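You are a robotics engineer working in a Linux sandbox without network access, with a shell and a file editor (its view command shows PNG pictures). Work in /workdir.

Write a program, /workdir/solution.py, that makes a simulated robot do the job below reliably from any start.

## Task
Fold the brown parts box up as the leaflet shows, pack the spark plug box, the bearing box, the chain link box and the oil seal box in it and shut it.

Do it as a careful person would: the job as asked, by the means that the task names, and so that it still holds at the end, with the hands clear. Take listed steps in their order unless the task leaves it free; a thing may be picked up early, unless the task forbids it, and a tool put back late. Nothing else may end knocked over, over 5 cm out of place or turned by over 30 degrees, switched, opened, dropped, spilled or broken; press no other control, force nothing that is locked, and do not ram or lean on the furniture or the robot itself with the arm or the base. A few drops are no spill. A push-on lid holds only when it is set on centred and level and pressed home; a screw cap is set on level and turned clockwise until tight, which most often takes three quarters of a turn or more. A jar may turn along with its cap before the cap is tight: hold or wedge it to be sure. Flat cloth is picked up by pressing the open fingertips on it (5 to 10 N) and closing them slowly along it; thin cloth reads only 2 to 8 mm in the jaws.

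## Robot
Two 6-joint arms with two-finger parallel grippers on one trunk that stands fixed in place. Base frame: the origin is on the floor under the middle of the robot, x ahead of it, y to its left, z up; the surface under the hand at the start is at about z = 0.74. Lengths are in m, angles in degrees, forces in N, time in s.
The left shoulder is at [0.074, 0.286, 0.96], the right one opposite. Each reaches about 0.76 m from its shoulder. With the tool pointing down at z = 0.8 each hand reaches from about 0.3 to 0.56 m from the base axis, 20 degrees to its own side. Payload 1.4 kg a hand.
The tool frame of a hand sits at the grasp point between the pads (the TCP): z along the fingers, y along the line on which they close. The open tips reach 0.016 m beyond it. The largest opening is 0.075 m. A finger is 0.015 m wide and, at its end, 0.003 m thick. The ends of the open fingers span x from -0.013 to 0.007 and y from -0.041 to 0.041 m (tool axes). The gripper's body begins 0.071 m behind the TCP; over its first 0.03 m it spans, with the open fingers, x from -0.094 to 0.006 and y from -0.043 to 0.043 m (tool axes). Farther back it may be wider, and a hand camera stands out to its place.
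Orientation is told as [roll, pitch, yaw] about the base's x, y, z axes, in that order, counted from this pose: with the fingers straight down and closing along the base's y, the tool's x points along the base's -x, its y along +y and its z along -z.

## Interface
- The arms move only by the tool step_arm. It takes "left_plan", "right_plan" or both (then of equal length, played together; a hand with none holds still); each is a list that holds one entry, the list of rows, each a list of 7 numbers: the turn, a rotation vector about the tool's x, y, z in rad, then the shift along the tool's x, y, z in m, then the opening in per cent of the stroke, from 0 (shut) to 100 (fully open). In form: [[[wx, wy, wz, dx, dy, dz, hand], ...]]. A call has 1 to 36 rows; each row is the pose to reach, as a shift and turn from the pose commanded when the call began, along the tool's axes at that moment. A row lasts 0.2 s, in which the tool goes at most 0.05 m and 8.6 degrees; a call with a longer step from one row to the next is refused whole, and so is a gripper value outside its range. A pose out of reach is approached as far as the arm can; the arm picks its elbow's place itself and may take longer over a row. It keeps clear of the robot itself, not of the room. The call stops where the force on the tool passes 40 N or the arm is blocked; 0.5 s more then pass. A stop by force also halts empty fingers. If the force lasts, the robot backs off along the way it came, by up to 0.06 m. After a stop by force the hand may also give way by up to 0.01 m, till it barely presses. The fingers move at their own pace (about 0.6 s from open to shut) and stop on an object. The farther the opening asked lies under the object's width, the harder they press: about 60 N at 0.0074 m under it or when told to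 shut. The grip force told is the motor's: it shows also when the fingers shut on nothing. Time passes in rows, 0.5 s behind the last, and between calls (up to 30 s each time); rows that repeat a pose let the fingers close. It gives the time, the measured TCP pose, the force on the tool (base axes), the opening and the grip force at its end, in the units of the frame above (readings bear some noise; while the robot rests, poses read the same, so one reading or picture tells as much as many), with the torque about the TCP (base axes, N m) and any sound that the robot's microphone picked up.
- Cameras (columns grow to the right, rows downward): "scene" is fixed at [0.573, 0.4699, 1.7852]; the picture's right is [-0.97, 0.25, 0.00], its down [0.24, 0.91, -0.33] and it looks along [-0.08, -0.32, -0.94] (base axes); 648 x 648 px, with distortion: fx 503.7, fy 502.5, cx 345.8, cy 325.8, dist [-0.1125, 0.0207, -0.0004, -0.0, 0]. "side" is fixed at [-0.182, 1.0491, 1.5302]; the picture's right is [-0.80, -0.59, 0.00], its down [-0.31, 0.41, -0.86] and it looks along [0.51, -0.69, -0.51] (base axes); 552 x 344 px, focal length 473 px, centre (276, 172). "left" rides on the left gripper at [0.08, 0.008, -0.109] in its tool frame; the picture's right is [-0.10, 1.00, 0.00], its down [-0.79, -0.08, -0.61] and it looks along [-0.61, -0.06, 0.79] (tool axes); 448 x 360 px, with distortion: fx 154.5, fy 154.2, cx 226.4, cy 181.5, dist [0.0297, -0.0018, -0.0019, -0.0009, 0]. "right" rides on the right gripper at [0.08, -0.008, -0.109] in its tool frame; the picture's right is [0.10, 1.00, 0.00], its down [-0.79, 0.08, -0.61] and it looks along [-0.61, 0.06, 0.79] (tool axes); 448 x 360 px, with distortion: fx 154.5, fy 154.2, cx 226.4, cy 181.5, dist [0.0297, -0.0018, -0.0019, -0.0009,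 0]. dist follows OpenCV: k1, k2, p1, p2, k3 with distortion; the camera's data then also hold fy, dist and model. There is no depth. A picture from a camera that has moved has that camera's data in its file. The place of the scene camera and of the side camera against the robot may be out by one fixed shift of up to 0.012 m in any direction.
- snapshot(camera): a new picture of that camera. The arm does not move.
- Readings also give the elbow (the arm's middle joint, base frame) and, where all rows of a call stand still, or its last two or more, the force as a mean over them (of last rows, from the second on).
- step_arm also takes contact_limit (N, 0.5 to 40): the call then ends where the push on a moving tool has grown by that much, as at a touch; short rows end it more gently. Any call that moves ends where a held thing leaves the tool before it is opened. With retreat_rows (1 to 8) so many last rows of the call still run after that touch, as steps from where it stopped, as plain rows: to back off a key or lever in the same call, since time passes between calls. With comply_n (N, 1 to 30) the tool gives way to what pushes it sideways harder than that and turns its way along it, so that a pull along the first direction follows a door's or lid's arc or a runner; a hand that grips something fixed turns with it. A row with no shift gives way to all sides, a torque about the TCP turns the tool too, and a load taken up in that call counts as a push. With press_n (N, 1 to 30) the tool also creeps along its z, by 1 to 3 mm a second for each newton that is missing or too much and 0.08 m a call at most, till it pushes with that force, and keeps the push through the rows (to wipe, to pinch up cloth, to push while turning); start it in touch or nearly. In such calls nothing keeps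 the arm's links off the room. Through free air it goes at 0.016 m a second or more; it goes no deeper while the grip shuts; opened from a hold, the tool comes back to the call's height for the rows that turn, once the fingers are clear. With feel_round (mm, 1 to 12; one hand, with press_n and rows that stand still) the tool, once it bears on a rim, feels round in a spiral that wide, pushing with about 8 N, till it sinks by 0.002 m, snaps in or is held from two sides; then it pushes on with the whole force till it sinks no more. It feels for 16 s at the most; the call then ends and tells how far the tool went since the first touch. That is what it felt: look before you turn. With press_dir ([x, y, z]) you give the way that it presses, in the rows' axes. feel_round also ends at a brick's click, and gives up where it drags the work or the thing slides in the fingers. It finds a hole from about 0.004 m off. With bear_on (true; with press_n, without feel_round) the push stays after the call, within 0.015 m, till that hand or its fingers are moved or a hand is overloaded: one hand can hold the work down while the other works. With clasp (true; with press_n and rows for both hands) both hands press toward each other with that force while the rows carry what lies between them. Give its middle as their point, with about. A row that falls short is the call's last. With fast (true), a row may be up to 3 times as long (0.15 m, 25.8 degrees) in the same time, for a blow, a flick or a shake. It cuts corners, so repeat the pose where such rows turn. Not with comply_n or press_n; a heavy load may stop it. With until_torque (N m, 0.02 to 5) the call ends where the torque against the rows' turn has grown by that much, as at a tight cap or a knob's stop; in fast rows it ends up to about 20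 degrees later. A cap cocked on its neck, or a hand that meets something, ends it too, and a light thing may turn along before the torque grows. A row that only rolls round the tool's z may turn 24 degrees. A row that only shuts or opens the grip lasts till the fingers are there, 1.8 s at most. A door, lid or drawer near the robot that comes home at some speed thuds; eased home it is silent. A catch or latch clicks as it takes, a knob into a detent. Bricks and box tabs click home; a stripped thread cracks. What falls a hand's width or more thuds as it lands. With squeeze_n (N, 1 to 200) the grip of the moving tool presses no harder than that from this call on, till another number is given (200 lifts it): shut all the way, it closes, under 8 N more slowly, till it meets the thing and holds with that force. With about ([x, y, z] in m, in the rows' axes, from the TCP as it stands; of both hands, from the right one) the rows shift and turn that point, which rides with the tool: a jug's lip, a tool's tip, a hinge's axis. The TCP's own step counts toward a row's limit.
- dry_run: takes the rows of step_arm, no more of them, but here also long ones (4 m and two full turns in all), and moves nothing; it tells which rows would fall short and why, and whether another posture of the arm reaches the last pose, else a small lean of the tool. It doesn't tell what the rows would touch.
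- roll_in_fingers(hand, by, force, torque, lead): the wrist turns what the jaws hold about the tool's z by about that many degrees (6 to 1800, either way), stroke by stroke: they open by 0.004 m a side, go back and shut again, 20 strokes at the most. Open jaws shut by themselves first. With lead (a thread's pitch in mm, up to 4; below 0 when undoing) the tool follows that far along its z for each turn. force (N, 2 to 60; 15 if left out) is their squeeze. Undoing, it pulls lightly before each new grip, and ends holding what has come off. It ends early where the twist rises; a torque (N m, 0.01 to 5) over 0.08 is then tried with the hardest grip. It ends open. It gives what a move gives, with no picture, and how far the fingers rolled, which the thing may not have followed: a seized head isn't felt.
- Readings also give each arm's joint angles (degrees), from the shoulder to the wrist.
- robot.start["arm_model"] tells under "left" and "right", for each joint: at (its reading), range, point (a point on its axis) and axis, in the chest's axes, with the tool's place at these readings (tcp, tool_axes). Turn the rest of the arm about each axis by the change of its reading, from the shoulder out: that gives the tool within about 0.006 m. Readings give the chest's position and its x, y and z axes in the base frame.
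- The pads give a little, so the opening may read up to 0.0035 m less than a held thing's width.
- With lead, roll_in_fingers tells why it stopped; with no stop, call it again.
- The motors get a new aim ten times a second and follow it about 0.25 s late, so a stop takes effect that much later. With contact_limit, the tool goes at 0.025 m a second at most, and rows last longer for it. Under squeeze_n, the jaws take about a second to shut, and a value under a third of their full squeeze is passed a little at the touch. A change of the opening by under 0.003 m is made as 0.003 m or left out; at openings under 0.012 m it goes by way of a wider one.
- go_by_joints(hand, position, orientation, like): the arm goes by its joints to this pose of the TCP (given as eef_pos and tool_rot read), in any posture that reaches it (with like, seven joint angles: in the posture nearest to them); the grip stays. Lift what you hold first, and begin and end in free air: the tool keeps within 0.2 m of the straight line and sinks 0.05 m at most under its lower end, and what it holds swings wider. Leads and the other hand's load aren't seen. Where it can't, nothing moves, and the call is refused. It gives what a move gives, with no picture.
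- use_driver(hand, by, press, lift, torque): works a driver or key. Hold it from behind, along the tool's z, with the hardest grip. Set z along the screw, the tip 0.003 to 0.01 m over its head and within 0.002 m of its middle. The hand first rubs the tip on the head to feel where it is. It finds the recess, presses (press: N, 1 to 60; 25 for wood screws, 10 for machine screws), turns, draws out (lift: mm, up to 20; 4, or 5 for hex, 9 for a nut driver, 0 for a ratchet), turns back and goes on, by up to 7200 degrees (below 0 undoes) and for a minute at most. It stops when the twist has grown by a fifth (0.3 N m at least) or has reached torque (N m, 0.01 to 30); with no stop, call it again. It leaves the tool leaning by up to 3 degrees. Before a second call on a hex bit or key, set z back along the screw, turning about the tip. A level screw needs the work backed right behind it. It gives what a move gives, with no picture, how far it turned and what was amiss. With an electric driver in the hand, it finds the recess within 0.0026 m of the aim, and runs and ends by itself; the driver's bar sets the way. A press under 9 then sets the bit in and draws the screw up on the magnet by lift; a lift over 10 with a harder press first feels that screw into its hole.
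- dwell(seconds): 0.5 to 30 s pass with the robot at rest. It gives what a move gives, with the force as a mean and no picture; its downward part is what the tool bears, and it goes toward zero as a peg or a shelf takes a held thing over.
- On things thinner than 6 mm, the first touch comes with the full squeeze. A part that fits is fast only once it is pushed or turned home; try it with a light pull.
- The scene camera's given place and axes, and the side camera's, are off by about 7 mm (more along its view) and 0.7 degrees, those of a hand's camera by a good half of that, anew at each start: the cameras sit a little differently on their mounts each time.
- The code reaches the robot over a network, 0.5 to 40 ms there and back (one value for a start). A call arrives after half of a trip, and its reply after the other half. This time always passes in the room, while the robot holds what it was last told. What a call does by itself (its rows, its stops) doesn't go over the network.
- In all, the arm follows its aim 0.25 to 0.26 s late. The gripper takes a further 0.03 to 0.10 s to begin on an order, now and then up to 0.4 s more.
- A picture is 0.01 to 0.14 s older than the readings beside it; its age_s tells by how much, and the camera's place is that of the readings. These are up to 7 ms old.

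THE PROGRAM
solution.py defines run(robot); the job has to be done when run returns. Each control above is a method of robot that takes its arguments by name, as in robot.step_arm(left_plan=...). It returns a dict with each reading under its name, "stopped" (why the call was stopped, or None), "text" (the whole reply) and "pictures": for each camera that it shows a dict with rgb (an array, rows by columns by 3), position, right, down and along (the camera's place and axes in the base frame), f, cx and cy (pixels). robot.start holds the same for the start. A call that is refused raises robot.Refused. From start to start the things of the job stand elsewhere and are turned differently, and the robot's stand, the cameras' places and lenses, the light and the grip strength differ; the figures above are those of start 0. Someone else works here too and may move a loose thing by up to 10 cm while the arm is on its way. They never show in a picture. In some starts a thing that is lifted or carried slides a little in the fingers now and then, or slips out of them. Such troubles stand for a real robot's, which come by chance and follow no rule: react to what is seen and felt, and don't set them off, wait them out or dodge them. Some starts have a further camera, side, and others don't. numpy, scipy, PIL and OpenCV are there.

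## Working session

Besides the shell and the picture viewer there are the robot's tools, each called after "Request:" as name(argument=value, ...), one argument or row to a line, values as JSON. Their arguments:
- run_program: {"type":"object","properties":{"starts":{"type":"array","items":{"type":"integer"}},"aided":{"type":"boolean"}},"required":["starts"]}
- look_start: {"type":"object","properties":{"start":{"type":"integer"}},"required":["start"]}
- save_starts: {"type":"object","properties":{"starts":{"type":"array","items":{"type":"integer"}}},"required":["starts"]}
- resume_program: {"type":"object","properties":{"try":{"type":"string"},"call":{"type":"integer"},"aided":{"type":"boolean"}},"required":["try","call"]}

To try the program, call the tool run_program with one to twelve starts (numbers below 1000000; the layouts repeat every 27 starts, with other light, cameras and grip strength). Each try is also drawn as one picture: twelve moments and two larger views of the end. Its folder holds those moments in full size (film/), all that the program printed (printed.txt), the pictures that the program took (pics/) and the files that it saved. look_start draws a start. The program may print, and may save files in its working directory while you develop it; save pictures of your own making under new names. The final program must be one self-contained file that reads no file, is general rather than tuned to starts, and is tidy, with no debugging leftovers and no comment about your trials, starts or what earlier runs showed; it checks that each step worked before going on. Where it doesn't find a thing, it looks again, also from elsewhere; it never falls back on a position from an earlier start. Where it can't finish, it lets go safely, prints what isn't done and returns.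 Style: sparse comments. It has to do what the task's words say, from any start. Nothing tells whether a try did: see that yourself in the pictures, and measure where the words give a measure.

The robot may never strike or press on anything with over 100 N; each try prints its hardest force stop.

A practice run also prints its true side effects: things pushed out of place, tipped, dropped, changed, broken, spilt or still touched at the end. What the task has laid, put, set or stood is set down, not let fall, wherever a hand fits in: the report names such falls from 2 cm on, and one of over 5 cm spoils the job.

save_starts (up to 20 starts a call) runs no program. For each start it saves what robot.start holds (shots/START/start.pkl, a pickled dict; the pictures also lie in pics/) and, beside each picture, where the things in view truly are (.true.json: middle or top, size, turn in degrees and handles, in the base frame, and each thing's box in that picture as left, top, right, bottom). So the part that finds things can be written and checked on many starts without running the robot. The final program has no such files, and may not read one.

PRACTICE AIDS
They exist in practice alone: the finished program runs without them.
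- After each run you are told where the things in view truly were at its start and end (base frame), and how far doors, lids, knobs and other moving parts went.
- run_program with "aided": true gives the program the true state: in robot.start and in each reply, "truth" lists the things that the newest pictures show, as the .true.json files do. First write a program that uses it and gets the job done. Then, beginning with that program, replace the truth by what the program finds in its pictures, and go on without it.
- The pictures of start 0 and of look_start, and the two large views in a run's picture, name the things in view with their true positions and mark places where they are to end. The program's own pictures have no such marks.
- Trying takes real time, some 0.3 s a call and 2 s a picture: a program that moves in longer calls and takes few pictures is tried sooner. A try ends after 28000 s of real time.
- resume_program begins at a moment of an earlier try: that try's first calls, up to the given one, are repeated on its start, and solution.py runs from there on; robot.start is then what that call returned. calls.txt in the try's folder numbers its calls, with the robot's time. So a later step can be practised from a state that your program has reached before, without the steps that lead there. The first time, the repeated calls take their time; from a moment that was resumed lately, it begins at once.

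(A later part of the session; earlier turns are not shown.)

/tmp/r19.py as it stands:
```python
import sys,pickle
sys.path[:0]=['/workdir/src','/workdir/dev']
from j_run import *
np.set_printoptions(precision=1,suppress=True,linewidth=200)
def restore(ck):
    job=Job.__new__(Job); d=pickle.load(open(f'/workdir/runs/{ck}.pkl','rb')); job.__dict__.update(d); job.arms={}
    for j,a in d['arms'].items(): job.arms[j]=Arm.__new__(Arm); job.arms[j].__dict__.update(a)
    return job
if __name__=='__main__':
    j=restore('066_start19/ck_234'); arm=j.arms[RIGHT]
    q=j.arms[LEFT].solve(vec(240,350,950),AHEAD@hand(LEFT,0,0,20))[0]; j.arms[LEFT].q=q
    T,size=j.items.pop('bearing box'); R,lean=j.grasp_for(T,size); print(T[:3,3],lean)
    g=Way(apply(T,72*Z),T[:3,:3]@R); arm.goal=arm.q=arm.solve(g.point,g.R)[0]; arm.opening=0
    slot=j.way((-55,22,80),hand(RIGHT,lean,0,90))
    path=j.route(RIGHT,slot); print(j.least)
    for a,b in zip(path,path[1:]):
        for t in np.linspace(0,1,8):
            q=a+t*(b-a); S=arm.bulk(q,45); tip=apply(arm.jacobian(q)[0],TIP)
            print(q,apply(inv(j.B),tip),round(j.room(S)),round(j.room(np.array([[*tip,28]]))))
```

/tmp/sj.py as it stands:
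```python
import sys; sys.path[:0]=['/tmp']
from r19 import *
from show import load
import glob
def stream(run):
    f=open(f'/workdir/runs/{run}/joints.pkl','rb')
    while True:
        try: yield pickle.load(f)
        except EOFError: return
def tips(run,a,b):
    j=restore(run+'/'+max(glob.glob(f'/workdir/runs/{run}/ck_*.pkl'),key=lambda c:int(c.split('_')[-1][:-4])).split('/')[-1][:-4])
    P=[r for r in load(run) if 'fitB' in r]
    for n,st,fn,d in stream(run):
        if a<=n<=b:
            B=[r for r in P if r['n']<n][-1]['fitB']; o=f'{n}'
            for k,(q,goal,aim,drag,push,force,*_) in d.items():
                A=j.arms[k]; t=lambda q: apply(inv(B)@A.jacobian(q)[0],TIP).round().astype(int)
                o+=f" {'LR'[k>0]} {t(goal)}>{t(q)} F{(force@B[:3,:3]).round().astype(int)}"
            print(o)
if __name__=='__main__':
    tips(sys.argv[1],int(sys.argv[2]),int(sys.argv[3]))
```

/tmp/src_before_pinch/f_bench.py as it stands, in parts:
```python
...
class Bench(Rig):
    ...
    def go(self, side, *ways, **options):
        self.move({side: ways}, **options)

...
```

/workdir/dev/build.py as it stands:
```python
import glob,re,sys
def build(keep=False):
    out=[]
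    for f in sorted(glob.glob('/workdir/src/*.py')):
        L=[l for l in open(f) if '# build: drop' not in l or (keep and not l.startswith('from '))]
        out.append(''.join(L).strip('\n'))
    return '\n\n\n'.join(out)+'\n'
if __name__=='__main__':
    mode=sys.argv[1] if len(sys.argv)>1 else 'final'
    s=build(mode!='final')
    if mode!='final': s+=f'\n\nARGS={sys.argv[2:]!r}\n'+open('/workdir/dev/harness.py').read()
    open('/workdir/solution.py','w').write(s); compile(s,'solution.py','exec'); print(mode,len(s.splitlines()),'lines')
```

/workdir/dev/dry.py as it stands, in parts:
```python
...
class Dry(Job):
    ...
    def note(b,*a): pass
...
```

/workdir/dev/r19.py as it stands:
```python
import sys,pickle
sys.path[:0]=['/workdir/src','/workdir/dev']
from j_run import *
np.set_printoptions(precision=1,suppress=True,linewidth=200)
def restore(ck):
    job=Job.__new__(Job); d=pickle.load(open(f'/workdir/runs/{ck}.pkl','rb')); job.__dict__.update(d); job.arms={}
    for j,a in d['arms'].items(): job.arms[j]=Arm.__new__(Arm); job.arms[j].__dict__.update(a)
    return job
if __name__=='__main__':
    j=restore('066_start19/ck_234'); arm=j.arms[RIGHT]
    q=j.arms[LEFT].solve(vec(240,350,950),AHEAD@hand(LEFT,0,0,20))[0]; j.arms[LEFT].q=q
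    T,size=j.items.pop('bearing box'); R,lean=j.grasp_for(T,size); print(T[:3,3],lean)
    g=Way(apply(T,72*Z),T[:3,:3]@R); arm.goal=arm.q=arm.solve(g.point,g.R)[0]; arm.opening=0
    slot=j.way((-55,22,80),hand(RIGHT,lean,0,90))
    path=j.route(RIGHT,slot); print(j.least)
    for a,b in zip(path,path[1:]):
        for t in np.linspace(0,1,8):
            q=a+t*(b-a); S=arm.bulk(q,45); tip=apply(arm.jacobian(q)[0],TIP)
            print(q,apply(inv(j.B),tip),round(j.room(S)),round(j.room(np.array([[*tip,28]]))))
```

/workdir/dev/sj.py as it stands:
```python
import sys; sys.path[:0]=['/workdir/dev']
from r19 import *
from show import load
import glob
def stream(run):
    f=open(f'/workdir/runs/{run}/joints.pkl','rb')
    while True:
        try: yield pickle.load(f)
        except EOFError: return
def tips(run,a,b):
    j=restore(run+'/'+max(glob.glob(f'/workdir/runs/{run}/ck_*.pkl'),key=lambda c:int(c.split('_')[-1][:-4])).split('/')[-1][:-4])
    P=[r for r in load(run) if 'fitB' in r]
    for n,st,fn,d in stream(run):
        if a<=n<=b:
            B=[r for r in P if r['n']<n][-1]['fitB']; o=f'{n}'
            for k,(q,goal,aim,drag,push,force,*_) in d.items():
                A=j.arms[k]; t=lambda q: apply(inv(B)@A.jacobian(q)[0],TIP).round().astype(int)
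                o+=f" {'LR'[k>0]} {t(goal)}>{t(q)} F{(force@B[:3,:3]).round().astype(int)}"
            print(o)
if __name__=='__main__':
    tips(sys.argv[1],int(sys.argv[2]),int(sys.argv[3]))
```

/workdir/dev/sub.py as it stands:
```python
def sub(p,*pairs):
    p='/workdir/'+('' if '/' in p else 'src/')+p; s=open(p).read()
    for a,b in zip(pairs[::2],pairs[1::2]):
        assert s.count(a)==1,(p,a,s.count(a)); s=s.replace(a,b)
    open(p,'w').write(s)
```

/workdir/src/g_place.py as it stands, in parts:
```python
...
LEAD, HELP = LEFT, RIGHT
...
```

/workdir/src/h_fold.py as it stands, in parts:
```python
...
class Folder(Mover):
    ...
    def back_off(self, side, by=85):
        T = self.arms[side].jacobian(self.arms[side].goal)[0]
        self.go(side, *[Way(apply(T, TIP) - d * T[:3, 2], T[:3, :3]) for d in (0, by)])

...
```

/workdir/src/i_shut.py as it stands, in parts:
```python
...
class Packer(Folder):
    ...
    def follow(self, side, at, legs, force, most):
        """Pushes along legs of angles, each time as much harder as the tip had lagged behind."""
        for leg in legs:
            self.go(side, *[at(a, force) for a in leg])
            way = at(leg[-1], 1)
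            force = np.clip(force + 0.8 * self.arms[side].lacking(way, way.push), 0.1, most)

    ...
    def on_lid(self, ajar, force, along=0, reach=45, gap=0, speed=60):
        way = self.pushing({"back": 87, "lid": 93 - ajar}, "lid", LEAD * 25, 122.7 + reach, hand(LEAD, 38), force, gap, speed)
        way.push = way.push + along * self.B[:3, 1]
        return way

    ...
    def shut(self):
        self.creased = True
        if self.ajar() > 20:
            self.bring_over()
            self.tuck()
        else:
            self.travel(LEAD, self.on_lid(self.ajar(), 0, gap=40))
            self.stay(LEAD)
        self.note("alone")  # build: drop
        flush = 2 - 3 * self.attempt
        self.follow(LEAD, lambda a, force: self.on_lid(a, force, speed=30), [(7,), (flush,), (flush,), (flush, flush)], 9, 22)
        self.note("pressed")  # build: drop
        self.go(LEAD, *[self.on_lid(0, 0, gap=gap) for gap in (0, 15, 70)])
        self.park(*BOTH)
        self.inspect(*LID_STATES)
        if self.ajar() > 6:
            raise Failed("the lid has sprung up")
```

```bash
cd /workdir; dev/lg 092_start72 '.' 190
```

```text
== 092_start72
451 t=702 cpu=0 FOLD THE RIGHT WING
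 455 stay box(379,2,-91) err(-4,-5,-0.2) back=3/3 Lw=98/95 m 49 14 [0 0 0]
 464 stay box(387,1,-92) err(-4,-6,0.2) back=14/15 Lw=96/95 m 48 10 [ 1 -1  0]
 475 crease box(387,2,-92) err(-5,-5,-0.2) back=2/3 Lw=96/95 Rw=97/95 m 58 32 [0 0 0]
475 t=738 cpu=9 FOLD THE LID'S FLAP
   place [368. -32. -81.] 2.6s
 479 stay box(386,1,-92) err(-4,-6,-0.1) back=2/3 Lw=96/95 Rw=98/95 m 63 35 [2 0 1]
 485 shift box(365,-32,-82) err(-4,-5,0.0) back=2/4 Lw=96/95 Rw=98 m 47 35 [-1  2  1]
 489 stay box(365,-32,-82) err(-5,-6,-0.0) back=2/4 Lw=96/95 Rw=98/95 m 83 17 [ 1  2 -1]
 498 stay box(369,-24,-82) err(-3,-5,-0.2) back=11/13 Lw=96/95 Rw=97/95 m 75 18 [-1  1 -1]
 509 crease box(372,-21,-83) err(-4,-5,-0.1) back=3/3 flap=61/63 Lw=96/95 Rw=97/95 m 83 10 [-2 -1 -1]
509 t=792 cpu=18 SHUT THE LID
 513 stay box(372,-22,-83) err(-4,-5,-0.2) back=2/3 flap=61/63 Lw=96/95 Rw=97/95 m 88 20 [0 2 0]
 522 stay box(375,-13,-84) err(-4,-6,0.3) back=12/14 flap=62/63 Lw=96/95 Rw=98/95 m 96 36 [ 5 -1  4]
 529 check_wings box(375,-14,-84) err(-3,-8,0.7) back=89/90 lid=61/60 flap=62/63 Lw=97/95 Rw=98/95 m 13 5 9 [ 1 -1  2] [2 0 4]
 534 check_wings box(376,-14,-85) err(-3,-5,0.5) back=90/90 lid=55/55 flap=62/63 Lw=97/95 Rw=98/95 m 25 0 12 [ 3 -1  3] [-1  0  0]
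 541 <held> lid=63 flap=108 back=90 Rw=95 Lw=95 B 3.0 5.0 -0.5 l[-22.  33.  74.]F[1. 6. 5.] r[  2. -56.  61.]F[-0. -3.  2.]
 545 <down> lid=75 flap=107 back=90 Rw=95 Lw=95 B 4.0 5.0 -0.5 l[-22.  32.  62.]F[-2.  0. 10.] r[  4. -59.  55.]F[-0. -4.  1.]
 549 <alone> lid=84 back=90 flap=95 Rw=95 Lw=95 B 3.0 5.0 -0.5 l[-24.  31.  58.]F[2. 3. 3.] r[  7. -83. 107.]F[-0. -1. -3.]
 556 <pressed> lid=90 back=90 flap=90 Rw=95 Lw=95 B 3.0 5.0 -0.5 l[-24.  30.  54.]F[-2. -3.  2.] r[  9. -86. 104.]F[-1. -1. -4.]
 560 inspect box(376,-14,-85) err(-3,-5,0.4) back=87/87 lid=90/91 flap=73/88 Lw=97/95 Rw=98/95 m 72
 566 inspect box(376,-14,-85) err(-3,-6,0.5) back=87/87 lid=92/91 flap=71/88 Lw=97/95 Rw=98/95 m 71 33 32 [ 1 -2  0] [1 1 1]
END 569 t=900 undone []
```

```bash
cd /workdir; cat > /tmp/e.py <<'EOF'
from sub import sub
sub('i_shut.py','''        flush = 2 - 3 * self.attempt
        self.follow(LEAD, lambda a, force: self.on_lid(a, force, speed=30), [(7,), (flush,), (flush,), (flush, flush)], 9, 22)
        self.note("pressed")  # build: drop
        self.go(LEAD, *[self.on_lid(0, 0, gap=gap) for gap in (0, 15, 70)])
''','''        self.follow(LEAD, lambda a, force: self.on_lid(a, force, speed=30), [(7,), (2,), (2, 2)], 9, 22)
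        self.note("pressed")  # build: drop
        self.go(LEAD, self.on_lid(0, 0), self.on_lid(0, 0, gap=15), *[self.on_lid(0, 0, reach=115, gap=gap) for gap in (30, 0)],
                *[self.on_lid(0, 6 + 3 * self.attempt, reach=115)] * 4)
        self.note("home")  # build: drop
        self.back_off(LEAD, 70)
''')
EOF
PYTHONPATH=dev python /tmp/e.py; python dev/build.py dev
```

```text
dev 2001 lines
```

Request:
run_program(
  starts=[81,82,84,86,102,104],
  aided=true,
)

```text
start 81: the program ran to its end; ended at 876 s after 508 calls; force stops 0; side effects: none; picture: runs/093_start81/film.png
truly, at the start (base frame, m): brown parts box middle [0.434, 0.036, 0.741], turned -108.0 degrees; spark plug box middle [0.468, -0.347, 0.76], turned 53.0 degrees; brown parts box inside top [0.436, 0.035, 0.743], turned -108.0 degrees; bearing box middle [0.519, -0.279, 0.758], turned 53.0 degrees; chain link box middle [0.375, -0.277, 0.758], turned 53.0 degrees; oil seal box middle [0.426, -0.209, 0.757], turned 53.0 degrees; brown parts box inner wall middle [0.287, 0.083, 0.741], turned to -0.0 degrees (shut 90.0, open 0.0); brown parts box wall top middle [0.314, 0.074, 0.741], turned to -0.0 degrees (shut 90.0, open 0.0); brown parts box front wall middle [0.341, 0.065, 0.741], turned to -0.0 degrees (shut 90.0, open 0.0); brown parts box right front ear middle [0.304, -0.051, 0.741], turned to -0.0 degrees (shut 90.0, open 0.0); brown parts box right side middle [0.397, -0.08, 0.741], turned to 0.0 degrees (shut 90.0, open 0.0); brown parts box left front ear middle [0.378, 0.182, 0.741], turned to -0.0 degrees (shut 90.0, open 0.0); brown parts box left side middle [0.471, 0.152, 0.741], turned to 0.0 degrees (shut 90.0, open 0.0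); brown parts box back wall middle [0.527, 0.006, 0.741], turned to -0.0 degrees (shut 90.0, open 0.0); brown parts box right back ear middle [0.489, -0.11, 0.741], turned to 0.0 degrees (shut 90.0, open 0.0); brown parts box left back ear middle [0.563, 0.123, 0.741], turned to 0.0 degrees (shut 90.0, open 0.0)
truly, at the end (base frame, m): brown parts box middle [0.253, -0.055, 0.741], turned -73.0 degrees; spark plug box middle [0.217, -0.041, 0.754], turned -162.0 degrees; brown parts box inside top [0.255, -0.054, 0.743], turned -73.0 degrees; bearing box middle [0.26, -0.006, 0.752], turned 109.0 degrees; chain link box middle [0.299, -0.062, 0.752], turned -163.0 degrees; oil seal box middle [0.253, -0.113, 0.751], turned -163.0 degrees; brown parts box right side middle [0.281, -0.146, 0.767], turned to 91.5 degrees (shut 90.0, open 0.0); brown parts box right front ear middle [0.207, -0.138, 0.766], turned to 89.6 degrees (shut 90.0, open 0.0); brown parts box right lid wing middle [0.38, -0.11, 0.85], turned to 94.8 degrees (shut 90.0, open 0.0); order board middle [0.449, -0.276, 0.744], turned 53.0 degrees; brown parts box left lid wing middle [0.327, 0.063, 0.85], turned to 94.2 degrees (shut 90.0, open 0.0); brown parts box wall top middle [0.187, -0.075, 0.793], turned to 83.5 degrees (shut 90.0, open 0.0); brown parts box right back ear middle [0.338, -0.099, 0.766], turned to 90.5 degrees (shut 90.0, open 0.0); brown parts box inner wall middle [0.191, -0.074, 0.768], turned to 95.7 degrees (shut 90.0, open 0.0); brown parts box front wall middle [0.184, -0.076, 0.767], turned to 89.5 degrees (shut 90.0, open 0.0); brown parts box lid flap middle [0.37, -0.019, 0.92], turned to 64.5 degrees (shut 90.0, open 0.0)
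truly, parts that move: brown parts box inner wall turns from 90 (shut) to 0 (open) degrees: -0 at the start, -0 to 110.2 on the way, 95.7 at the end; brown parts box wall top turns from 90 (shut) to 0 (open) degrees: -0 at the start, -0 to 98.2 on the way, 83.5 at the end; brown parts box front wall turns from 90 (shut) to 0 (open) degrees: -0 at the start, -0 to 90.6 on the way, 89.5 at the end; brown parts box right front ear turns from 90 (shut) to 0 (open) degrees: -0 at the start, -78.5 to 159.1 on the way, 89.6 at the end; brown parts box right side turns from 90 (shut) to 0 (open) degrees: 0 at the start, 0 to 161.1 on the way, 91.5 at the end; brown parts box left front ear turns from 90 (shut) to 0 (open) degrees: -0 at the start, -78.1 to 158.8 on the way, 89.6 at the end; brown parts box left side turns from 90 (shut) to 0 (open) degrees: 0 at the start, 0 to 161 on the way, 89.6 at the end; brown parts box back wall turns from 90 (shut) to 0 (open) degrees: -0 at the start, -1.1 to 90.5 on the way, 46.3 at the end
fold the lid's flap: the arm stopped: out of reach

start 82: the program ran to its end; ended at 786 s after 471 calls; force stops 0; side effects: none; picture: runs/093_start82/film.png
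truly, at the start (base frame, m): brown parts box middle [0.382, 0.021, 0.741], turned -78.0 degrees; spark plug box middle [0.407, -0.291, 0.76], turned -31.0 degrees; brown parts box inside top [0.383, 0.021, 0.743], turned -78.0 degrees; bearing box middle [0.48, -0.334, 0.758], turned -31.0 degrees; chain link box middle [0.466, -0.191, 0.758], turned -31.0 degrees; oil seal box middle [0.539, -0.235, 0.757], turned -31.0 degrees; brown parts box wall top middle [0.258, -0.005, 0.741], turned to -0.0 degrees (shut 90.0, open 0.0); brown parts box front wall middle [0.286, 0.001, 0.741], turned to -0.0 degrees (shut 90.0, open 0.0); brown parts box inner wall middle [0.231, -0.011, 0.741], turned to -0.0 degrees (shut 90.0, open 0.0); brown parts box left front ear middle [0.261, 0.12, 0.741], turned to -0.0 degrees (shut 90.0, open 0.0); brown parts box right front ear middle [0.312, -0.119, 0.741], turned to -0.0 degrees (shut 90.0, open 0.0); brown parts box left side middle [0.356, 0.14, 0.741], turned to 0.0 degrees (shut 90.0, open 0.0); order board middle [0.475, -0.264, 0.744], turned -31.0 degrees; brown parts box right side middle [0.407, -0.098, 0.741], turned to 0.0 degrees (shut 90.0, open 0.0); brown parts box back wall middle [0.477, 0.041, 0.741], turned to -0.0 degrees (shut 90.0, open 0.0); brown parts box left back ear middle [0.451, 0.161, 0.741], turned to 0.0 degrees (shut 90.0, open 0.0)
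truly, at the end (base frame, m): brown parts box middle [0.361, -0.025, 0.741], turned -78.0 degrees; brown parts box inside top [0.363, -0.025, 0.743], turned -78.0 degrees; chain link box middle [0.403, -0.033, 0.752], turned 11.0 degrees; oil seal box middle [0.357, -0.078, 0.751], turned 11.0 degrees; brown parts box right front ear middle [0.308, -0.104, 0.766], turned to 89.6 degrees (shut 90.0, open 0.0); brown parts box right side middle [0.381, -0.119, 0.767], turned to 91.5 degrees (shut 90.0, open 0.0); order board middle [0.475, -0.264, 0.744], turned -31.0 degrees; brown parts box right lid wing middle [0.385, -0.112, 0.77], turned to 94.5 degrees (shut 90.0, open 0.0); brown parts box wall top middle [0.294, -0.039, 0.792], turned to 90.7 degrees (shut 90.0, open 0.0); brown parts box left side middle [0.342, 0.07, 0.767], turned to 89.8 degrees (shut 90.0, open 0.0); brown parts box left lid wing middle [0.348, 0.065, 0.77], turned to 94.7 degrees (shut 90.0, open 0.0); brown parts box front wall middle [0.291, -0.04, 0.767], turned to 89.4 degrees (shut 90.0, open 0.0); brown parts box inner wall middle [0.298, -0.038, 0.767], turned to 88.5 degrees (shut 90.0, open 0.0); brown parts box lid flap middle [0.303, -0.037, 0.765], turned to 84.6 degrees (shut 90.0, open 0.0); brown parts box left front ear middle [0.281, 0.027, 0.767], turned to 89.6 degrees (shut 90.0, open 0.0); brown parts box lid middle [0.368, -0.023, 0.789], turned to 95.1 degrees (shut 90.0, open 0.0)
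truly, parts that move: brown parts box wall top turns from 90 (shut) to 0 (open) degrees: -0 at the start, -0 to 98 on the way, 90.7 at the end; brown parts box front wall turns from 90 (shut) to 0 (open) degrees: -0 at the start, -0 to 90.6 on the way, 89.4 at the end; brown parts box inner wall turns from 90 (shut) to 0 (open) degrees: -0 at the start, -0 to 109 on the way, 88.5 at the end; brown parts box left front ear turns from 90 (shut) to 0 (open) degrees: -0 at the start, -78.9 to 158.6 on the way, 89.6 at the end; brown parts box right front ear turns from 90 (shut) to 0 (open) degrees: -0 at the start, -76.3 to 156.9 on the way, 89.6 at the end; brown parts box left side turns from 90 (shut) to 0 (open) degrees: 0 at the start, 0 to 161.4 on the way, 89.8 at the end; brown parts box right side turns from 90 (shut) to 0 (open) degrees: 0 at the start, 0 to 160.5 on the way, 91.5 at the end; brown parts box back wall turns from 90 (shut) to 0 (open) degrees: -0 at the start, -1.1 to 90.5 on the way, 87.7 at the end
pack the spark plug box: the spark plug box isn't seen

start 84: the program ran to its end; ended at 791 s after 465 calls; force stops 0; side effects: none; picture: runs/093_start84/film.png
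truly, at the start (base frame, m): brown parts box middle [0.398, 0.111, 0.741], turned -75.0 degrees; spark plug box middle [0.404, -0.151, 0.76], turned 172.0 degrees; brown parts box inside top [0.399, 0.112, 0.743], turned -75.0 degrees; bearing box middle [0.32, -0.139, 0.758], turned 172.0 degrees; chain link box middle [0.387, -0.266, 0.758], turned 172.0 degrees; oil seal box middle [0.303, -0.254, 0.757], turned 172.0 degrees; brown parts box inner wall middle [0.248, 0.071, 0.741], turned to -0.0 degrees (shut 90.0, open 0.0); brown parts box wall top middle [0.276, 0.078, 0.741], turned to -0.0 degrees (shut 90.0, open 0.0); brown parts box front wall middle [0.304, 0.086, 0.741], turned to -0.0 degrees (shut 90.0, open 0.0); order board middle [0.351, -0.202, 0.744], turned 172.0 degrees; brown parts box right front ear middle [0.335, -0.032, 0.741], turned to -0.0 degrees (shut 90.0, open 0.0); brown parts box left front ear middle [0.272, 0.204, 0.741], turned to -0.0 degrees (shut 90.0, open 0.0); brown parts box right side middle [0.429, -0.007, 0.741], turned to 0.0 degrees (shut 90.0, open 0.0); brown parts box left side middle [0.366, 0.229, 0.741], turned to 0.0 degrees (shut 90.0, open 0.0); brown parts box back wall middle [0.492, 0.136, 0.741], turned to -0.0 degrees (shut 90.0, open 0.0); brown parts box right back ear middle [0.523, 0.018, 0.741], turned to 0.0 degrees (shut 90.0, open 0.0)
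truly, at the end (base frame, m): brown parts box middle [0.356, 0.055, 0.741], turned -80.0 degrees; spark plug box middle [0.321, 0.083, 0.754], turned -170.0 degrees; brown parts box inside top [0.357, 0.056, 0.743], turned -80.0 degrees; bearing box middle [0.368, 0.11, 0.752], turned -169.0 degrees; chain link box middle [0.399, 0.053, 0.752], turned 12.0 degrees; oil seal box middle [0.35, 0.006, 0.751], turned -170.0 degrees; order board middle [0.351, -0.202, 0.744], turned 172.0 degrees; brown parts box left side middle [0.338, 0.15, 0.767], turned to 89.9 degrees (shut 90.0, open 0.0); brown parts box left lid wing middle [0.344, 0.145, 0.77], turned to 94.2 degrees (shut 90.0, open 0.0); brown parts box left front ear middle [0.276, 0.109, 0.767], turned to 89.6 degrees (shut 90.0, open 0.0); brown parts box left back ear middle [0.411, 0.135, 0.767], turned to 89.5 degrees (shut 90.0, open 0.0); brown parts box wall top middle [0.288, 0.043, 0.792], turned to 92.4 degrees (shut 90.0, open 0.0); brown parts box lid middle [0.363, 0.057, 0.789], turned to 95.1 degrees (shut 90.0, open 0.0); brown parts box front wall middle [0.285, 0.042, 0.767], turned to 89.5 degrees (shut 90.0, open 0.0); brown parts box inner wall middle [0.292, 0.044, 0.767], turned to 86.8 degrees (shut 90.0, open 0.0); brown parts box lid flap middle [0.297, 0.045, 0.765], turned to 84.6 degrees (shut 90.0, open 0.0)
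truly, parts that move: brown parts box inner wall turns from 90 (shut) to 0 (open) degrees: -0 at the start, -0 to 109 on the way, 86.8 at the end; brown parts box wall top turns from 90 (shut) to 0 (open) degrees: -0 at the start, -0 to 97.8 on the way, 92.4 at the end; brown parts box front wall turns from 90 (shut) to 0 (open) degrees: -0 at the start, -0 to 90.6 on the way, 89.5 at the end; brown parts box right front ear turns from 90 (shut) to 0 (open) degrees: -0 at the start, -75.5 to 156.6 on the way, 89.6 at the end; brown parts box left front ear turns from 90 (shut) to 0 (open) degrees: -0 at the start, -78.9 to 158.9 on the way, 89.6 at the end; brown parts box right side turns from 90 (shut) to 0 (open) degrees: 0 at the start, 0 to 160.2 on the way, 91.5 at the end; brown parts box left side turns from 90 (shut) to 0 (open) degrees: 0 at the start, 0 to 161.7 on the way, 89.9 at the end; brown parts box back wall turns from 90 (shut) to 0 (open) degrees: -0 at the start, -1.1 to 90.5 on the way, 87.7 at the end

start 86: the program ran to its end; ended at 345 s after 170 calls; force stops 0; side effects: none; picture: runs/093_start86/film.png
truly, at the start (base frame, m): brown parts box middle [0.436, 0.222, 0.741], turned -100.0 degrees; spark plug box middle [0.445, -0.021, 0.76], turned -131.0 degrees; brown parts box inside top [0.438, 0.221, 0.743], turned -100.0 degrees; bearing box middle [0.389, -0.086, 0.758], turned -131.0 degrees; chain link box middle [0.533, -0.097, 0.758], turned -131.0 degrees; oil seal box middle [0.477, -0.161, 0.757], turned -131.0 degrees; brown parts box right front ear middle [0.319, 0.118, 0.741], turned to -0.0 degrees (shut 90.0, open 0.0); brown parts box front wall middle [0.34, 0.238, 0.741], turned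 to -0.0 degrees (shut 90.0, open 0.0); brown parts box right side middle [0.415, 0.101, 0.741], turned to 0.0 degrees (shut 90.0, open 0.0); brown parts box wall top middle [0.312, 0.243, 0.741], turned to -0.0 degrees (shut 90.0, open 0.0); brown parts box inner wall middle [0.284, 0.248, 0.741], turned to -0.0 degrees (shut 90.0, open 0.0); brown parts box right back ear middle [0.511, 0.085, 0.741], turned to 0.0 degrees (shut 90.0, open 0.0); brown parts box back wall middle [0.532, 0.205, 0.741], turned to -0.0 degrees (shut 90.0, open 0.0); brown parts box left front ear middle [0.36, 0.358, 0.741], turned to -0.0 degrees (shut 90.0, open 0.0); brown parts box left side middle [0.457, 0.342, 0.741], turned to 0.0 degrees (shut 90.0, open 0.0); brown parts box left back ear middle [0.552, 0.326, 0.741], turned to 0.0 degrees (shut 90.0, open 0.0)
truly, at the end (base frame, m): brown parts box middle [0.458, 0.225, 0.742], turned -97.0 degrees; spark plug box middle [0.445, -0.021, 0.76], turned -131.0 degrees; brown parts box inside top [0.459, 0.225, 0.743], turned -97.0 degrees; bearing box middle [0.389, -0.086, 0.758], turned -131.0 degrees; chain link box middle [0.533, -0.097, 0.758], turned -131.0 degrees; oil seal box middle [0.477, -0.161, 0.757], turned -131.0 degrees; brown parts box left front ear middle [0.383, 0.353, 0.766], turned to -39.1 degrees (shut 90.0, open 0.0); brown parts box inner wall middle [0.305, 0.245, 0.742], turned to -0.0 degrees (shut 90.0, open 0.0); brown parts box wall top middle [0.333, 0.242, 0.742], turned to -0.0 degrees (shut 90.0, open 0.0); brown parts box front wall middle [0.361, 0.238, 0.742], turned to 0.0 degrees (shut 90.0, open 0.0); brown parts box left side middle [0.47, 0.323, 0.767], turned to 86.8 degrees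 (shut 90.0, open 0.0); brown parts box right front ear middle [0.345, 0.117, 0.742], turned to 0.0 degrees (shut 90.0, open 0.0); brown parts box left back ear middle [0.562, 0.329, 0.766], turned to -39.1 degrees (shut 90.0, open 0.0); brown parts box right side middle [0.442, 0.104, 0.742], turned to 0.1 degrees (shut 90.0, open 0.0); order board middle [0.459, -0.093, 0.744], turned -131.0 degrees; brown parts box back wall middle [0.554, 0.213, 0.742], turned to 0.0 degrees (shut 90.0, open 0.0)
truly, parts that move: brown parts box right front ear turns from 90 (shut) to 0 (open) degrees: -0 at the start, -0 to -0 on the way, 0 at the end; brown parts box front wall turns from 90 (shut) to 0 (open) degrees: -0 at the start, -0 to -0 on the way, 0 at the end; brown parts box right side turns from 90 (shut) to 0 (open) degrees: 0 at the start, 0 to 0.1 on the way, 0.1 at the end; brown parts box wall top turns from 90 (shut) to 0 (open) degrees: -0 at the start, -0 to -0 on the way, -0 at the end; brown parts box inner wall turns from 90 (shut) to 0 (open) degrees: -0 at the start, -0 to -0 on the way, -0 at the end; brown parts box right back ear turns from 90 (shut) to 0 (open) degrees: 0 at the start, 0 to 0 on the way, 0 at the end; brown parts box back wall turns from 90 (shut) to 0 (open) degrees: -0 at the start, -0 to -0 on the way, 0 at the end; brown parts box left front ear turns from 90 (shut) to 0 (open) degrees: -0 at the start, -78.1 to -0 on the way, -39.1 at the end

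start 102: the program ran to its end; ended at 215 s after 121 calls; force stops 0; side effects: none; picture: runs/093_start102/film.png
truly, at the start (base frame, m): brown parts box middle [0.449, 0.241, 0.741], turned 2.0 degrees; spark plug box middle [0.333, -0.181, 0.76], turned -17.0 degrees; brown parts box inside top [0.449, 0.243, 0.743], turned 2.0 degrees; bearing box middle [0.414, -0.206, 0.758], turned -17.0 degrees; chain link box middle [0.367, -0.07, 0.758], turned -17.0 degrees; oil seal box middle [0.449, -0.096, 0.757], turned -17.0 degrees; brown parts box left front ear middle [0.33, 0.14, 0.741], turned to -0.0 degrees (shut 90.0, open 0.0); brown parts box left side middle [0.327, 0.237, 0.741], turned to 0.0 degrees (shut 90.0, open 0.0); order board middle [0.393, -0.139, 0.744], turned -17.0 degrees; brown parts box front wall middle [0.452, 0.144, 0.741], turned to -0.0 degrees (shut 90.0, open 0.0); brown parts box wall top middle [0.453, 0.115, 0.741], turned to -0.0 degrees (shut 90.0, open 0.0); brown parts box inner wall middle [0.454, 0.087, 0.741], turned to -0.0 degrees (shut 90.0, open 0.0); brown parts box left back ear middle [0.324, 0.334, 0.741], turned to 0.0 degrees (shut 90.0, open 0.0); brown parts box back wall middle [0.445, 0.339, 0.741], turned to -0.0 degrees (shut 90.0, open 0.0); brown parts box right front ear middle [0.574, 0.148, 0.741], turned to -0.0 degrees (shut 90.0, open 0.0); brown parts box right side middle [0.571, 0.245, 0.741], turned to 0.0 degrees (shut 90.0, open 0.0)
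truly, at the end (base frame, m): brown parts box middle [0.326, 0.21, 0.742], turned -48.0 degrees; spark plug box middle [0.333, -0.181, 0.76], turned -17.0 degrees; brown parts box inside top [0.327, 0.211, 0.743], turned -48.0 degrees; bearing box middle [0.414, -0.206, 0.758], turned -17.0 degrees; chain link box middle [0.367, -0.07, 0.758], turned -17.0 degrees; oil seal box middle [0.449, -0.096, 0.757], turned -17.0 degrees; brown parts box left side middle [0.245, 0.3, 0.742], turned to 0.0 degrees (shut 90.0, open 0.0); brown parts box left back ear middle [0.317, 0.365, 0.742], turned to 0.0 degrees (shut 90.0, open 0.0); brown parts box left front ear middle [0.172, 0.235, 0.742], turned to -0.0 degrees (shut 90.0, open 0.0); brown parts box left lid wing middle [0.395, 0.421, 0.742], turned to 0.1 degrees (shut 90.0, open 0.0); brown parts box back wall middle [0.399, 0.275, 0.741], turned to -0.0 degrees (shut 90.0, open 0.0); brown parts box front wall middle [0.254, 0.145, 0.741], turned to -0.0 degrees (shut 90.0, open 0.0); brown parts box wall top middle [0.232, 0.125, 0.742], turned to 0.2 degrees (shut 90.0, open 0.0); brown parts box lid middle [0.467, 0.336, 0.741], turned to 0.0 degrees (shut 90.0, open 0.0); brown parts box inner wall middle [0.211, 0.106, 0.742], turned to 0.0 degrees (shut 90.0, open 0.0); order board middle [0.393, -0.139, 0.744], turned -17.0 degrees
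truly, parts that move: brown parts box left front ear turns from 90 (shut) to 0 (open) degrees: -0 at the start, -0 to -0 on the way, -0 at the end; brown parts box left side turns from 90 (shut) to 0 (open) degrees: 0 at the start, 0 to 0 on the way, 0 at the end; brown parts box front wall turns from 90 (shut) to 0 (open) degrees: -0 at the start, -0.1 to -0 on the way, -0 at the end; brown parts box wall top turns from 90 (shut) to 0 (open) degrees: -0 at the start, -0 to 0.2 on the way, 0.2 at the end; brown parts box inner wall turns from 90 (shut) to 0 (open) degrees: -0 at the start, -0 to -0 on the way, 0 at the end; brown parts box left back ear turns from 90 (shut) to 0 (open) degrees: 0 at the start, 0 to 0 on the way, 0 at the end; brown parts box back wall turns from 90 (shut) to 0 (open) degrees: -0 at the start, -0 to -0 on the way, -0 at the end; brown parts box right front ear turns from 90 (shut) to 0 (open) degrees: -0 at the start, -0 to -0 on the way, 0 at the end
lay the blank ready: the arm stopped: out of reach
lay the blank ready: the arm stopped: out of reach
lay the blank ready: the arm stopped: out of reach
lay the blank ready: the arm stopped: out of reach

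start 104: the program ran to its end; ended at 1630 s after 1020 calls; force stops 0; side effects: none; picture: runs/093_start104/film.png
truly, at the start (base frame, m): brown parts box middle [0.458, 0.084, 0.741], turned -102.0 degrees; spark plug box middle [0.504, -0.324, 0.76], turned 45.0 degrees; brown parts box inside top [0.46, 0.084, 0.743], turned -102.0 degrees; bearing box middle [0.564, -0.264, 0.758], turned 45.0 degrees; chain link box middle [0.422, -0.242, 0.758], turned 45.0 degrees; oil seal box middle [0.482, -0.182, 0.757], turned 45.0 degrees; brown parts box inner wall middle [0.307, 0.116, 0.741], turned to -0.0 degrees (shut 90.0, open 0.0); brown parts box right front ear middle [0.338, -0.015, 0.741], turned to -0.0 degrees (shut 90.0, open 0.0); brown parts box wall top middle [0.335, 0.11, 0.741], turned to -0.0 degrees (shut 90.0, open 0.0); brown parts box front wall middle [0.363, 0.104, 0.741], turned to -0.0 degrees (shut 90.0, open 0.0); brown parts box right side middle [0.434, -0.035, 0.741], turned to 0.0 degrees (shut 90.0, open 0.0); brown parts box left front ear middle [0.388, 0.224, 0.741], turned to -0.0 degrees (shut 90.0, open 0.0); brown parts box left side middle [0.483, 0.204, 0.741], turned to 0.0 degrees (shut 90.0, open 0.0); brown parts box right back ear middle [0.528, -0.055, 0.741], turned to 0.0 degrees (shut 90.0, open 0.0); brown parts box back wall middle [0.554, 0.064, 0.741], turned to -0.0 degrees (shut 90.0, open 0.0); brown parts box left back ear middle [0.578, 0.184, 0.741], turned to 0.0 degrees (shut 90.0, open 0.0)
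truly, at the end (base frame, m): brown parts box middle [0.288, -0.048, 0.741], turned -8.0 degrees; spark plug box middle [0.252, -0.076, 0.754], turned -98.0 degrees; brown parts box inside top [0.288, -0.046, 0.743], turned -8.0 degrees; bearing box middle [0.244, -0.02, 0.752], turned 174.0 degrees; chain link box middle [0.306, -0.008, 0.752], turned -99.0 degrees; oil seal box middle [0.339, -0.073, 0.751], turned -97.0 degrees; brown parts box wall top middle [0.278, -0.116, 0.792], turned to 92.4 degrees (shut 90.0, open 0.0); brown parts box lid flap middle [0.304, 0.063, 0.93], turned to -0.9 degrees (shut 90.0, open 0.0); brown parts box front wall middle [0.278, -0.119, 0.767], turned to 89.5 degrees (shut 90.0, open 0.0); brown parts box inner wall middle [0.279, -0.112, 0.767], turned to 86.8 degrees (shut 90.0, open 0.0); brown parts box left front ear middle [0.212, -0.106, 0.767], turned to 89.6 degrees (shut 90.0, open 0.0); brown parts box right front ear middle [0.344, -0.125, 0.766], turned to 89.6 degrees (shut 90.0, open 0.0); brown parts box left lid wing middle [0.212, 0.055, 0.846], turned to 94.7 degrees (shut 90.0, open 0.0); brown parts box lid middle [0.304, 0.061, 0.843], turned to 46.5 degrees (shut 90.0, open 0.0); order board middle [0.495, -0.251, 0.744], turned 45.0 degrees; brown parts box left side middle [0.192, -0.034, 0.767], turned to 89.7 degrees (shut 90.0, open 0.0)
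truly, parts that move: brown parts box inner wall turns from 90 (shut) to 0 (open) degrees: -0 at the start, -0 to 109.7 on the way, 86.8 at the end; brown parts box right front ear turns from 90 (shut) to 0 (open) degrees: -0 at the start, -77.7 to 157.3 on the way, 89.6 at the end; brown parts box wall top turns from 90 (shut) to 0 (open) degrees: -0 at the start, -0 to 98.1 on the way, 92.4 at the end; brown parts box front wall turns from 90 (shut) to 0 (open) degrees: -0 at the start, -0 to 90.6 on the way, 89.5 at the end; brown parts box right side turns from 90 (shut) to 0 (open) degrees: 0 at the start, 0 to 160.9 on the way, 91.5 at the end; brown parts box left front ear turns from 90 (shut) to 0 (open) degrees: -0 at the start, -78.3 to 155.8 on the way, 89.6 at the end; brown parts box left side turns from 90 (shut) to 0 (open) degrees: 0 at the start, 0 to 161 on the way, 89.7 at the end; brown parts box right back ear turns from 90 (shut) to 0 (open) degrees: 0 at the start, -77.7 to 157.6 on the way, 90.5 at the end
lay the blank ready: the box won't go to its place
lay the blank ready: the box won't go to its place
lay the blank ready: the box won't go to its place
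shut the lid: the lid has sprung up
shut the lid: the lid has sprung up
shut the lid: the wings haven't gone in
```

```bash
cd /workdir; dev/gl 093
```

```text
== 093_start102
   lean off 24 right 9
   # 31 ["right hand out of reach, approached as far as the arm can: row 2 (row 2: the arm would meet the robot's body; short by 0.01 m and 1.0 degrees)"] [array([-6.,  5
!! lay the blank ready: the arm stopped: out of reach
   # 58 ["right hand out of reach, approached as far as the arm can: row 2 (row 2: the arm would meet the robot's body; short by 0.006 m and 1.0 degrees)"] [array([-5.,  
!! lay the blank ready: the arm stopped: out of reach
   # 80 ["left hand out of reach, approached as far as the arm can: row 2 (row 2: the arm would meet the robot's body; short by 0.003 m and 0.0 degrees)"] [array([ 0., -1
!! lay the blank ready: the arm stopped: out of reach
   # 102 ["left hand out of reach, approached as far as the arm can: row 3 (row 3: the arm would meet the robot's body; short by 0.007 m and 0.0 degrees)"] [array([ 0., -
!! lay the blank ready: the arm stopped: out of reach
END 121 t=215 undone ['lay the blank ready']
 118 inspect box(322,206,-48) err(0,-5,-0.0) m 35 26 23 [-1  1 -1] [ 1 -2  3]
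== 093_start104
!! lay the blank ready: the box won't go to its place
!! lay the blank ready: the box won't go to its place
!! lay the blank ready: the box won't go to its place
   lean off 655 right 9
   near things -3 call 873
!! shut the lid: the lid has sprung up
!! shut the lid: the lid has sprung up
   lean off 986 right 9
!! shut the lid: the wings haven't gone in
END 1020 t=1630 undone []
 1017 inspect box(315,2,-23) err(20,53,-15.3) back=82/43 lid=97/46 flap=-6/-1 Lbe=89/95 Lw=98/95 Rbe=91/90 Rw=94/94 m 21 -23 -24 [1 0 0] [ 0 -2  0]
== 093_start81
   # 386 ["right hand out of reach, approached as far as the arm can: row 1 (row 1: the arm can't take that pose from this posture; short by 0.0 m and 3.0 degrees)"] [arr
!! fold the lid's flap: the arm stopped: out of reach
END 508 t=876 undone []
 505 inspect box(275,-8,-67) err(-38,35,5.6) back=88/46 lid=88/32 flap=83/65 Lbe=89/90 Lw=96/94 Rbe=89/90 Rw=98/95 m 32 -27 -24 [ 2  3 -2] [-2 -2  0]
== 093_start82
!! pack the spark plug box: the spark plug box isn't seen
END 471 t=786 undone []
 468 inspect box(364,-31,-79) err(6,1,-0.8) back=86/88 lid=95/95 flap=63/85 Lbe=89/90 Lw=98/95 Rbe=90/90 Rw=97/94 m 57 34 41 [-1  0  2] [-1  0  3]
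== 093_start84
   near things 1 call 265
   near things -2 call 432
END 465 t=791 undone []
 462 inspect box(353,53,-80) err(2,-3,-0.4) back=87/88 lid=96/95 flap=53/85 Lbe=90/90 Lw=97/94 Rbe=90/90 Rw=97/94 m 63 37 46 [1 0 1] [0 3 1]
== 093_start86
   lean off 96 right 9
   lean off 97 right 14
   lean off 116 right 14
   lean off 135 right 14
   lean off 154 right 14
END 170 t=344 undone ['fold the right side']
```

```bash
cd /workdir; dev/lg 093_start81 'FOLD THE LEFT WING' 170 | sed 's/ Lw=[0-9/]*//; s/ Rw=[0-9/]*//'; dev/lg 093_start104 'FOLD THE LEFT WING' 170 | sed 's/ Lw=[0-9/]*//; s/ Rw=[0-9/]*//' | head -36
```

```text
== 093_start81
317 t=513 cpu=65 FOLD THE LEFT WING
   place [320.   0. -70.] 3.4s
 321 stay box(375,6,-84) err(-2,-8,-0.9) back=36/37 m 34 20 [2 0 0]
 327 shift box(319,1,-71) err(-3,-6,-1.2) back=36/36 m 39 22 [-2  3  0]
 331 stay box(318,1,-71) err(-3,-7,-0.7) back=35/36 m 63 19 [ 3  1 -1]
 342 crease box(318,-1,-71) err(-3,-7,-0.5) back=3/3 m 73 27 [ 1 -2 -1]
342 t=556 cpu=74 FOLD THE RIGHT WING
 346 stay box(319,-1,-71) err(-2,-7,-0.8) back=2/3 m 52 14 [-1  1  0]
 355 stay box(323,-0,-72) err(-3,-7,-0.5) back=18/19 m 55 9 [ 0 -1 -1]
 366 crease box(324,-0,-72) err(-3,-8,-0.2) back=2/3 m 62 33 [-1  1  0]
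366 t=593 cpu=82 FOLD THE LID'S FLAP
   place [332. -16. -67.] 1.7s
 370 stay box(324,-1,-72) err(-3,-7,-0.3) back=2/3 m 60 36 [1 1 0]
 376 shift box(330,-15,-68) err(-3,-7,0.0) back=3/3 m 57 37 [-3  1  0]
 380 stay box(330,-16,-68) err(-2,-8,0.0) back=2/3 m 82 20 [0 1 0]
   # 386 ["right hand out of reach, approached as far as the arm can: row 1 (row 1: the arm can't take that pose from this posture; short by 0.0 m and 3.0 degrees)"] [arr
!! fold the lid's flap: the arm stopped: out of reach
 396 inspect box(335,-10,-69) err(-2,-8,-0.6) back=7 m 97
 402 inspect box(335,-10,-68) err(-2,-8,-0.2) back=11/13 flap=4 m 97 73 73 [ 0 -1  0] [1 1 1]
402 t=655 cpu=93 FOLD THE LID'S FLAP
 406 stay box(335,-11,-68) err(-2,-8,-0.1) back=10/13 flap=3/0 m 79 19 [ 0  2 -1]
 415 stay box(336,-4,-66) err(-3,-7,-0.4) back=13/14 flap=3/0 m 75 17 [-1  1 -1]
 426 crease box(337,-3,-67) err(-3,-8,-0.3) back=3/3 flap=10/12 m 79 19 [1 0 0]
426 t=695 cpu=99 FOLD THE LID'S FLAP
 430 stay box(337,-2,-67) err(-3,-8,-0.2) back=3/3 flap=11/12 m 84 22 [ 1 -2  0]
 439 stay box(338,4,-67) err(-2,-7,-0.8) back=11/13 flap=10/12 m 76 20 [0 0 0]
 450 crease box(339,6,-68) err(-2,-7,-0.7) back=1/3 flap=50/47 m 78 12 [ 0  0 -1]
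450 t=728 cpu=104 SHUT THE LID
   place [360.   0. -83.] 1.5s
 454 stay box(339,8,-68) err(-3,-6,-0.9) back=1/3 flap=49 m 61 32 [1 0 1]
 460 shift box(362,-1,-83) err(-1,-6,-0.7) back=2/3 flap=49 m 52 31 [-2  2  0]
 464 stay box(361,-2,-83) err(-0,-7,-0.5) back=2/3 flap=48/47 m 82 21 [-1  1  0]
 473 stay box(368,4,-82) err(0,-7,-0.2) back=12/15 flap=47/47 m 95 38 [ 1 -2  2]
 480 check_wings box(371,3,-83) err(1,-7,-0.3) back=90 lid=61/60 flap=47/47 m 13 11 10 [2 0 1] [2 0 3]
 485 check_wings box(371,4,-83) err(-0,-6,-0.4) back=88/90 lid=59/56 flap=47/47 m 15 4 15 [ 4 -2  2] [-2  0 -1]
 499 inspect box(275,-8,-67) err(-5,27,-1.4) back=87 lid=89 flap=24/65 m 32
 505 inspect box(275,-8,-67) err(-38,35,5.6) back=88/46 lid=88/32 flap=83/65 m 32 -27 -24 [ 2  3 -2] [-2 -2  0]
END 508 t=876 undone []
== 093_start104
755 t=1056 cpu=282 FOLD THE LEFT WING
   place [324. -72. -72.] 2.8s
 759 stay box(389,-37,-66) err(9,2,-0.1) back=38/38 m 63 25 [ 0 -2  1]
 765 shift box(326,-74,-71) err(8,3,-0.0) back=37/37 m 48 26 [-3 -1  0]
 769 stay box(326,-73,-71) err(7,3,-0.2) back=37/37 m 38 11 [3 3 2]
 780 crease box(326,-73,-70) err(6,3,-0.1) back=4/14 m 31 -15 [0 0 0]
780 t=1097 cpu=290 FOLD THE RIGHT WING
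   place [324. -64. -63.] 3.3s
 784 stay box(325,-73,-70) err(7,2,-0.3) back=6/14 m 57 28 [ 2 -6  0]
 790 shift box(325,-67,-64) err(8,2,-0.7) back=8/14 m 69 30 [-3  0  0]
 794 stay box(325,-67,-64) err(8,1,-1.1) back=11/14 m 78 12 [-1 -2 -2]
 803 stay box(330,-68,-64) err(7,2,-0.5) back=17/18 m 69 8 [ 1 -2 -1]
 814 crease box(331,-69,-65) err(7,2,-0.1) back=2/3 m 78 31 [ 1 -1  0]
814 t=1152 cpu=301 FOLD THE LID'S FLAP
   place [324. -56. -56.] 2.0s
 818 stay box(331,-68,-65) err(7,2,-0.3) back=2/3 m 79 42 [ 3 -6 -1]
 824 shift box(327,-61,-57) err(8,1,-0.8) back=3/3 m 86 48 [-2  0  0]
 828 stay box(327,-61,-57) err(8,0,-0.7) back=3/3 m 58 19 [-1  1  0]
 837 stay box(328,-57,-55) err(9,1,-0.8) back=12/14 m 55 15 [-1  0  1]
 848 crease box(329,-54,-55) err(9,1,-0.5) back=2/3 flap=49/46 m 56 17 [0 1 0]
848 t=1206 cpu=311 SHUT THE LID
   place [348.   0. -71.] 1.4s
 852 stay box(328,-53,-56) err(7,1,-0.7) back=2/3 flap=48 m 84 42 [ 3 -5  0]
 858 shift box(352,-1,-70) err(7,3,-0.3) back=2/3 flap=47 m 88 51 [-4  1  2]
 862 stay box(351,-1,-70) err(7,3,-0.5) back=2/3 flap=46/46 m 49 21 [-1  2  0]
 871 stay box(355,6,-70) err(7,3,-1.1) back=12/15 flap=46/46 m 93 35 [ 5 -1  4]
   near things -3 call 873
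 878 check_wings box(361,4,-74) err(7,3,-0.2) back=89 lid=62/62 flap=47/46 m 18 13 9 [ 3 -1  0] [3 0 5]
 883 check_wings box(361,4,-74) err(7,4,-0.3) back=90/90 lid=59/58 flap=46/46 m 29 9 11 [3 1 0] [0 0 2]
 897 inspect box(360,-0,-73) err(7,4,-1.2) back=48 lid=41 flap=24/1 m 81
 903 inspect box(360,-0,-73) err(7,4,-1.2) back=48 lid=46/48 flap=5/1 m 89 58 53 [ 0 -3  2] [0 1 2]
!! shut the lid: the lid has sprung up
 909 inspect box(360,-0,-73) err(7,4,-1.1) back=48 lid=41 flap=24 m 82
 915 inspect box(359,-0,-73) err(7,4,-1.2) back=47 lid=49/48 flap=-3/1 m 89 65 64 [-1 -2  1] [1 0 1]
915 t=1361 cpu=380 SHUT THE LID
```

```bash
cd /workdir; python dev/sj.py 093_start81 481 498; python dev/sj.py 093_start104 879 896; python dev/show.py 093_start81 483 505 lrs 4; cp /tmp/m.png /tmp/m1.png;  python dev/show.py 093_start104 881 897 lrs 4; python -c "
import cv2,numpy as np
cv2.imwrite('/tmp/m.png',np.vstack([cv2.imread('/tmp/m1.png'),cv2.imread('/tmp/m.png')]))"
```

```text
481 L [-25  38  80]>[-25  39  79] F[-2 -5  3]
482 R [133 -60  72]>[132 -56  71] F[ 1  4 -4]
486 R [   0 -106  108]>[   3 -113  104] F[0 0 2]
487 L [-25  38  80]>[-24  38  79] F[-2 -3  5] R [  0 -55  73]>[  3 -57  71] F[ 2 -6  2]
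488 L [-25  37  78]>[-23  35  77] F[-1  3  6] R [  0 -55  66]>[  3 -58  65] F[ 0 -3  4]
489 L [-25  36  76]>[-22  35  75] F[-2  2  8] R [  0 -55  61]>[  4 -58  59] F[ 0 -2  3]
490 L [-25  31  66]>[-19  36  68] F[-5  4 18] R [  0 -55  58]>[  5 -59  55] F[ 1 -4 -1]
491 L [-25  31  66]>[-18  40  68] F[-1  5 11] R [ 10 -85 105]>[  6 -92 104] F[-1 -2 -5]
492 L [-25  30  61]>[-18  40  66] F[-2  4 12]
493 L [-25  29  57]>[-16  45  62] F[-3  3 16]
494 L [-25  29  57]>[-16  45  62] F[-2  3 18]
495 L [-25 -41  55]>[-29 -35  49] F[0 1 1]
496 L [-68 -41 110]>[-66 -37 111] F[ 1 -1 -4]
497 L [-359  -90  210]>[-360  -90  212] F[ 1  1 -3]
498 R [ 336 -171  210]>[ 336 -170  209] F[ 0  0 -3]
879 L [-25  38  80]>[-26  41  77] F[-2 -1  4]
880 R [133 -60  72]>[134 -57  70] F[ 0  1 -4]
884 R [   0 -108  104]>[   1 -113  101] F[-1  0  3]
885 L [-25  38  80]>[-25  39  77] F[-2  0  4] R [  0 -55  70]>[  3 -58  66] F[ 1 -8  2]
886 L [-25  37  78]>[-24  38  76] F[-1  4  4] R [  0 -55  66]>[  2 -59  63] F[ 0 -2  3]
887 L [-25  36  76]>[-23  37  74] F[-2  3  8] R [  0 -55  61]>[  3 -58  59] F[ 0 -4  2]
888 L [-25  31  66]>[-17  38  68] F[-4  3 19] R [  0 -55  58]>[  5 -60  54] F[ 1 -3 -1]
889 L [-25  31  66]>[-16  40  68] F[1 1 7] R [ 10 -85 105]>[  6 -91 102] F[-2 -3 -5]
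890 L [-25  30  61]>[-16  40  66] F[-2  0 13]
891 L [-25  29  57]>[-17  38  59] F[ 1  1 10]
892 L [-25  29  57]>[-20  38  54] F[ 0 -1 10]
893 L [-25 -41  55]>[-24 -41  56] F[-4  0 12]
894 L [-68 -41 110]>[-66 -36 111] F[ 3  3 -1]
895 L [-366  -23  210]>[-363  -23  213] F[ 1  1 -2]
896 R [ 308 -213  210]>[ 309 -214  209] F[-2 -3 -2]
6
4
```

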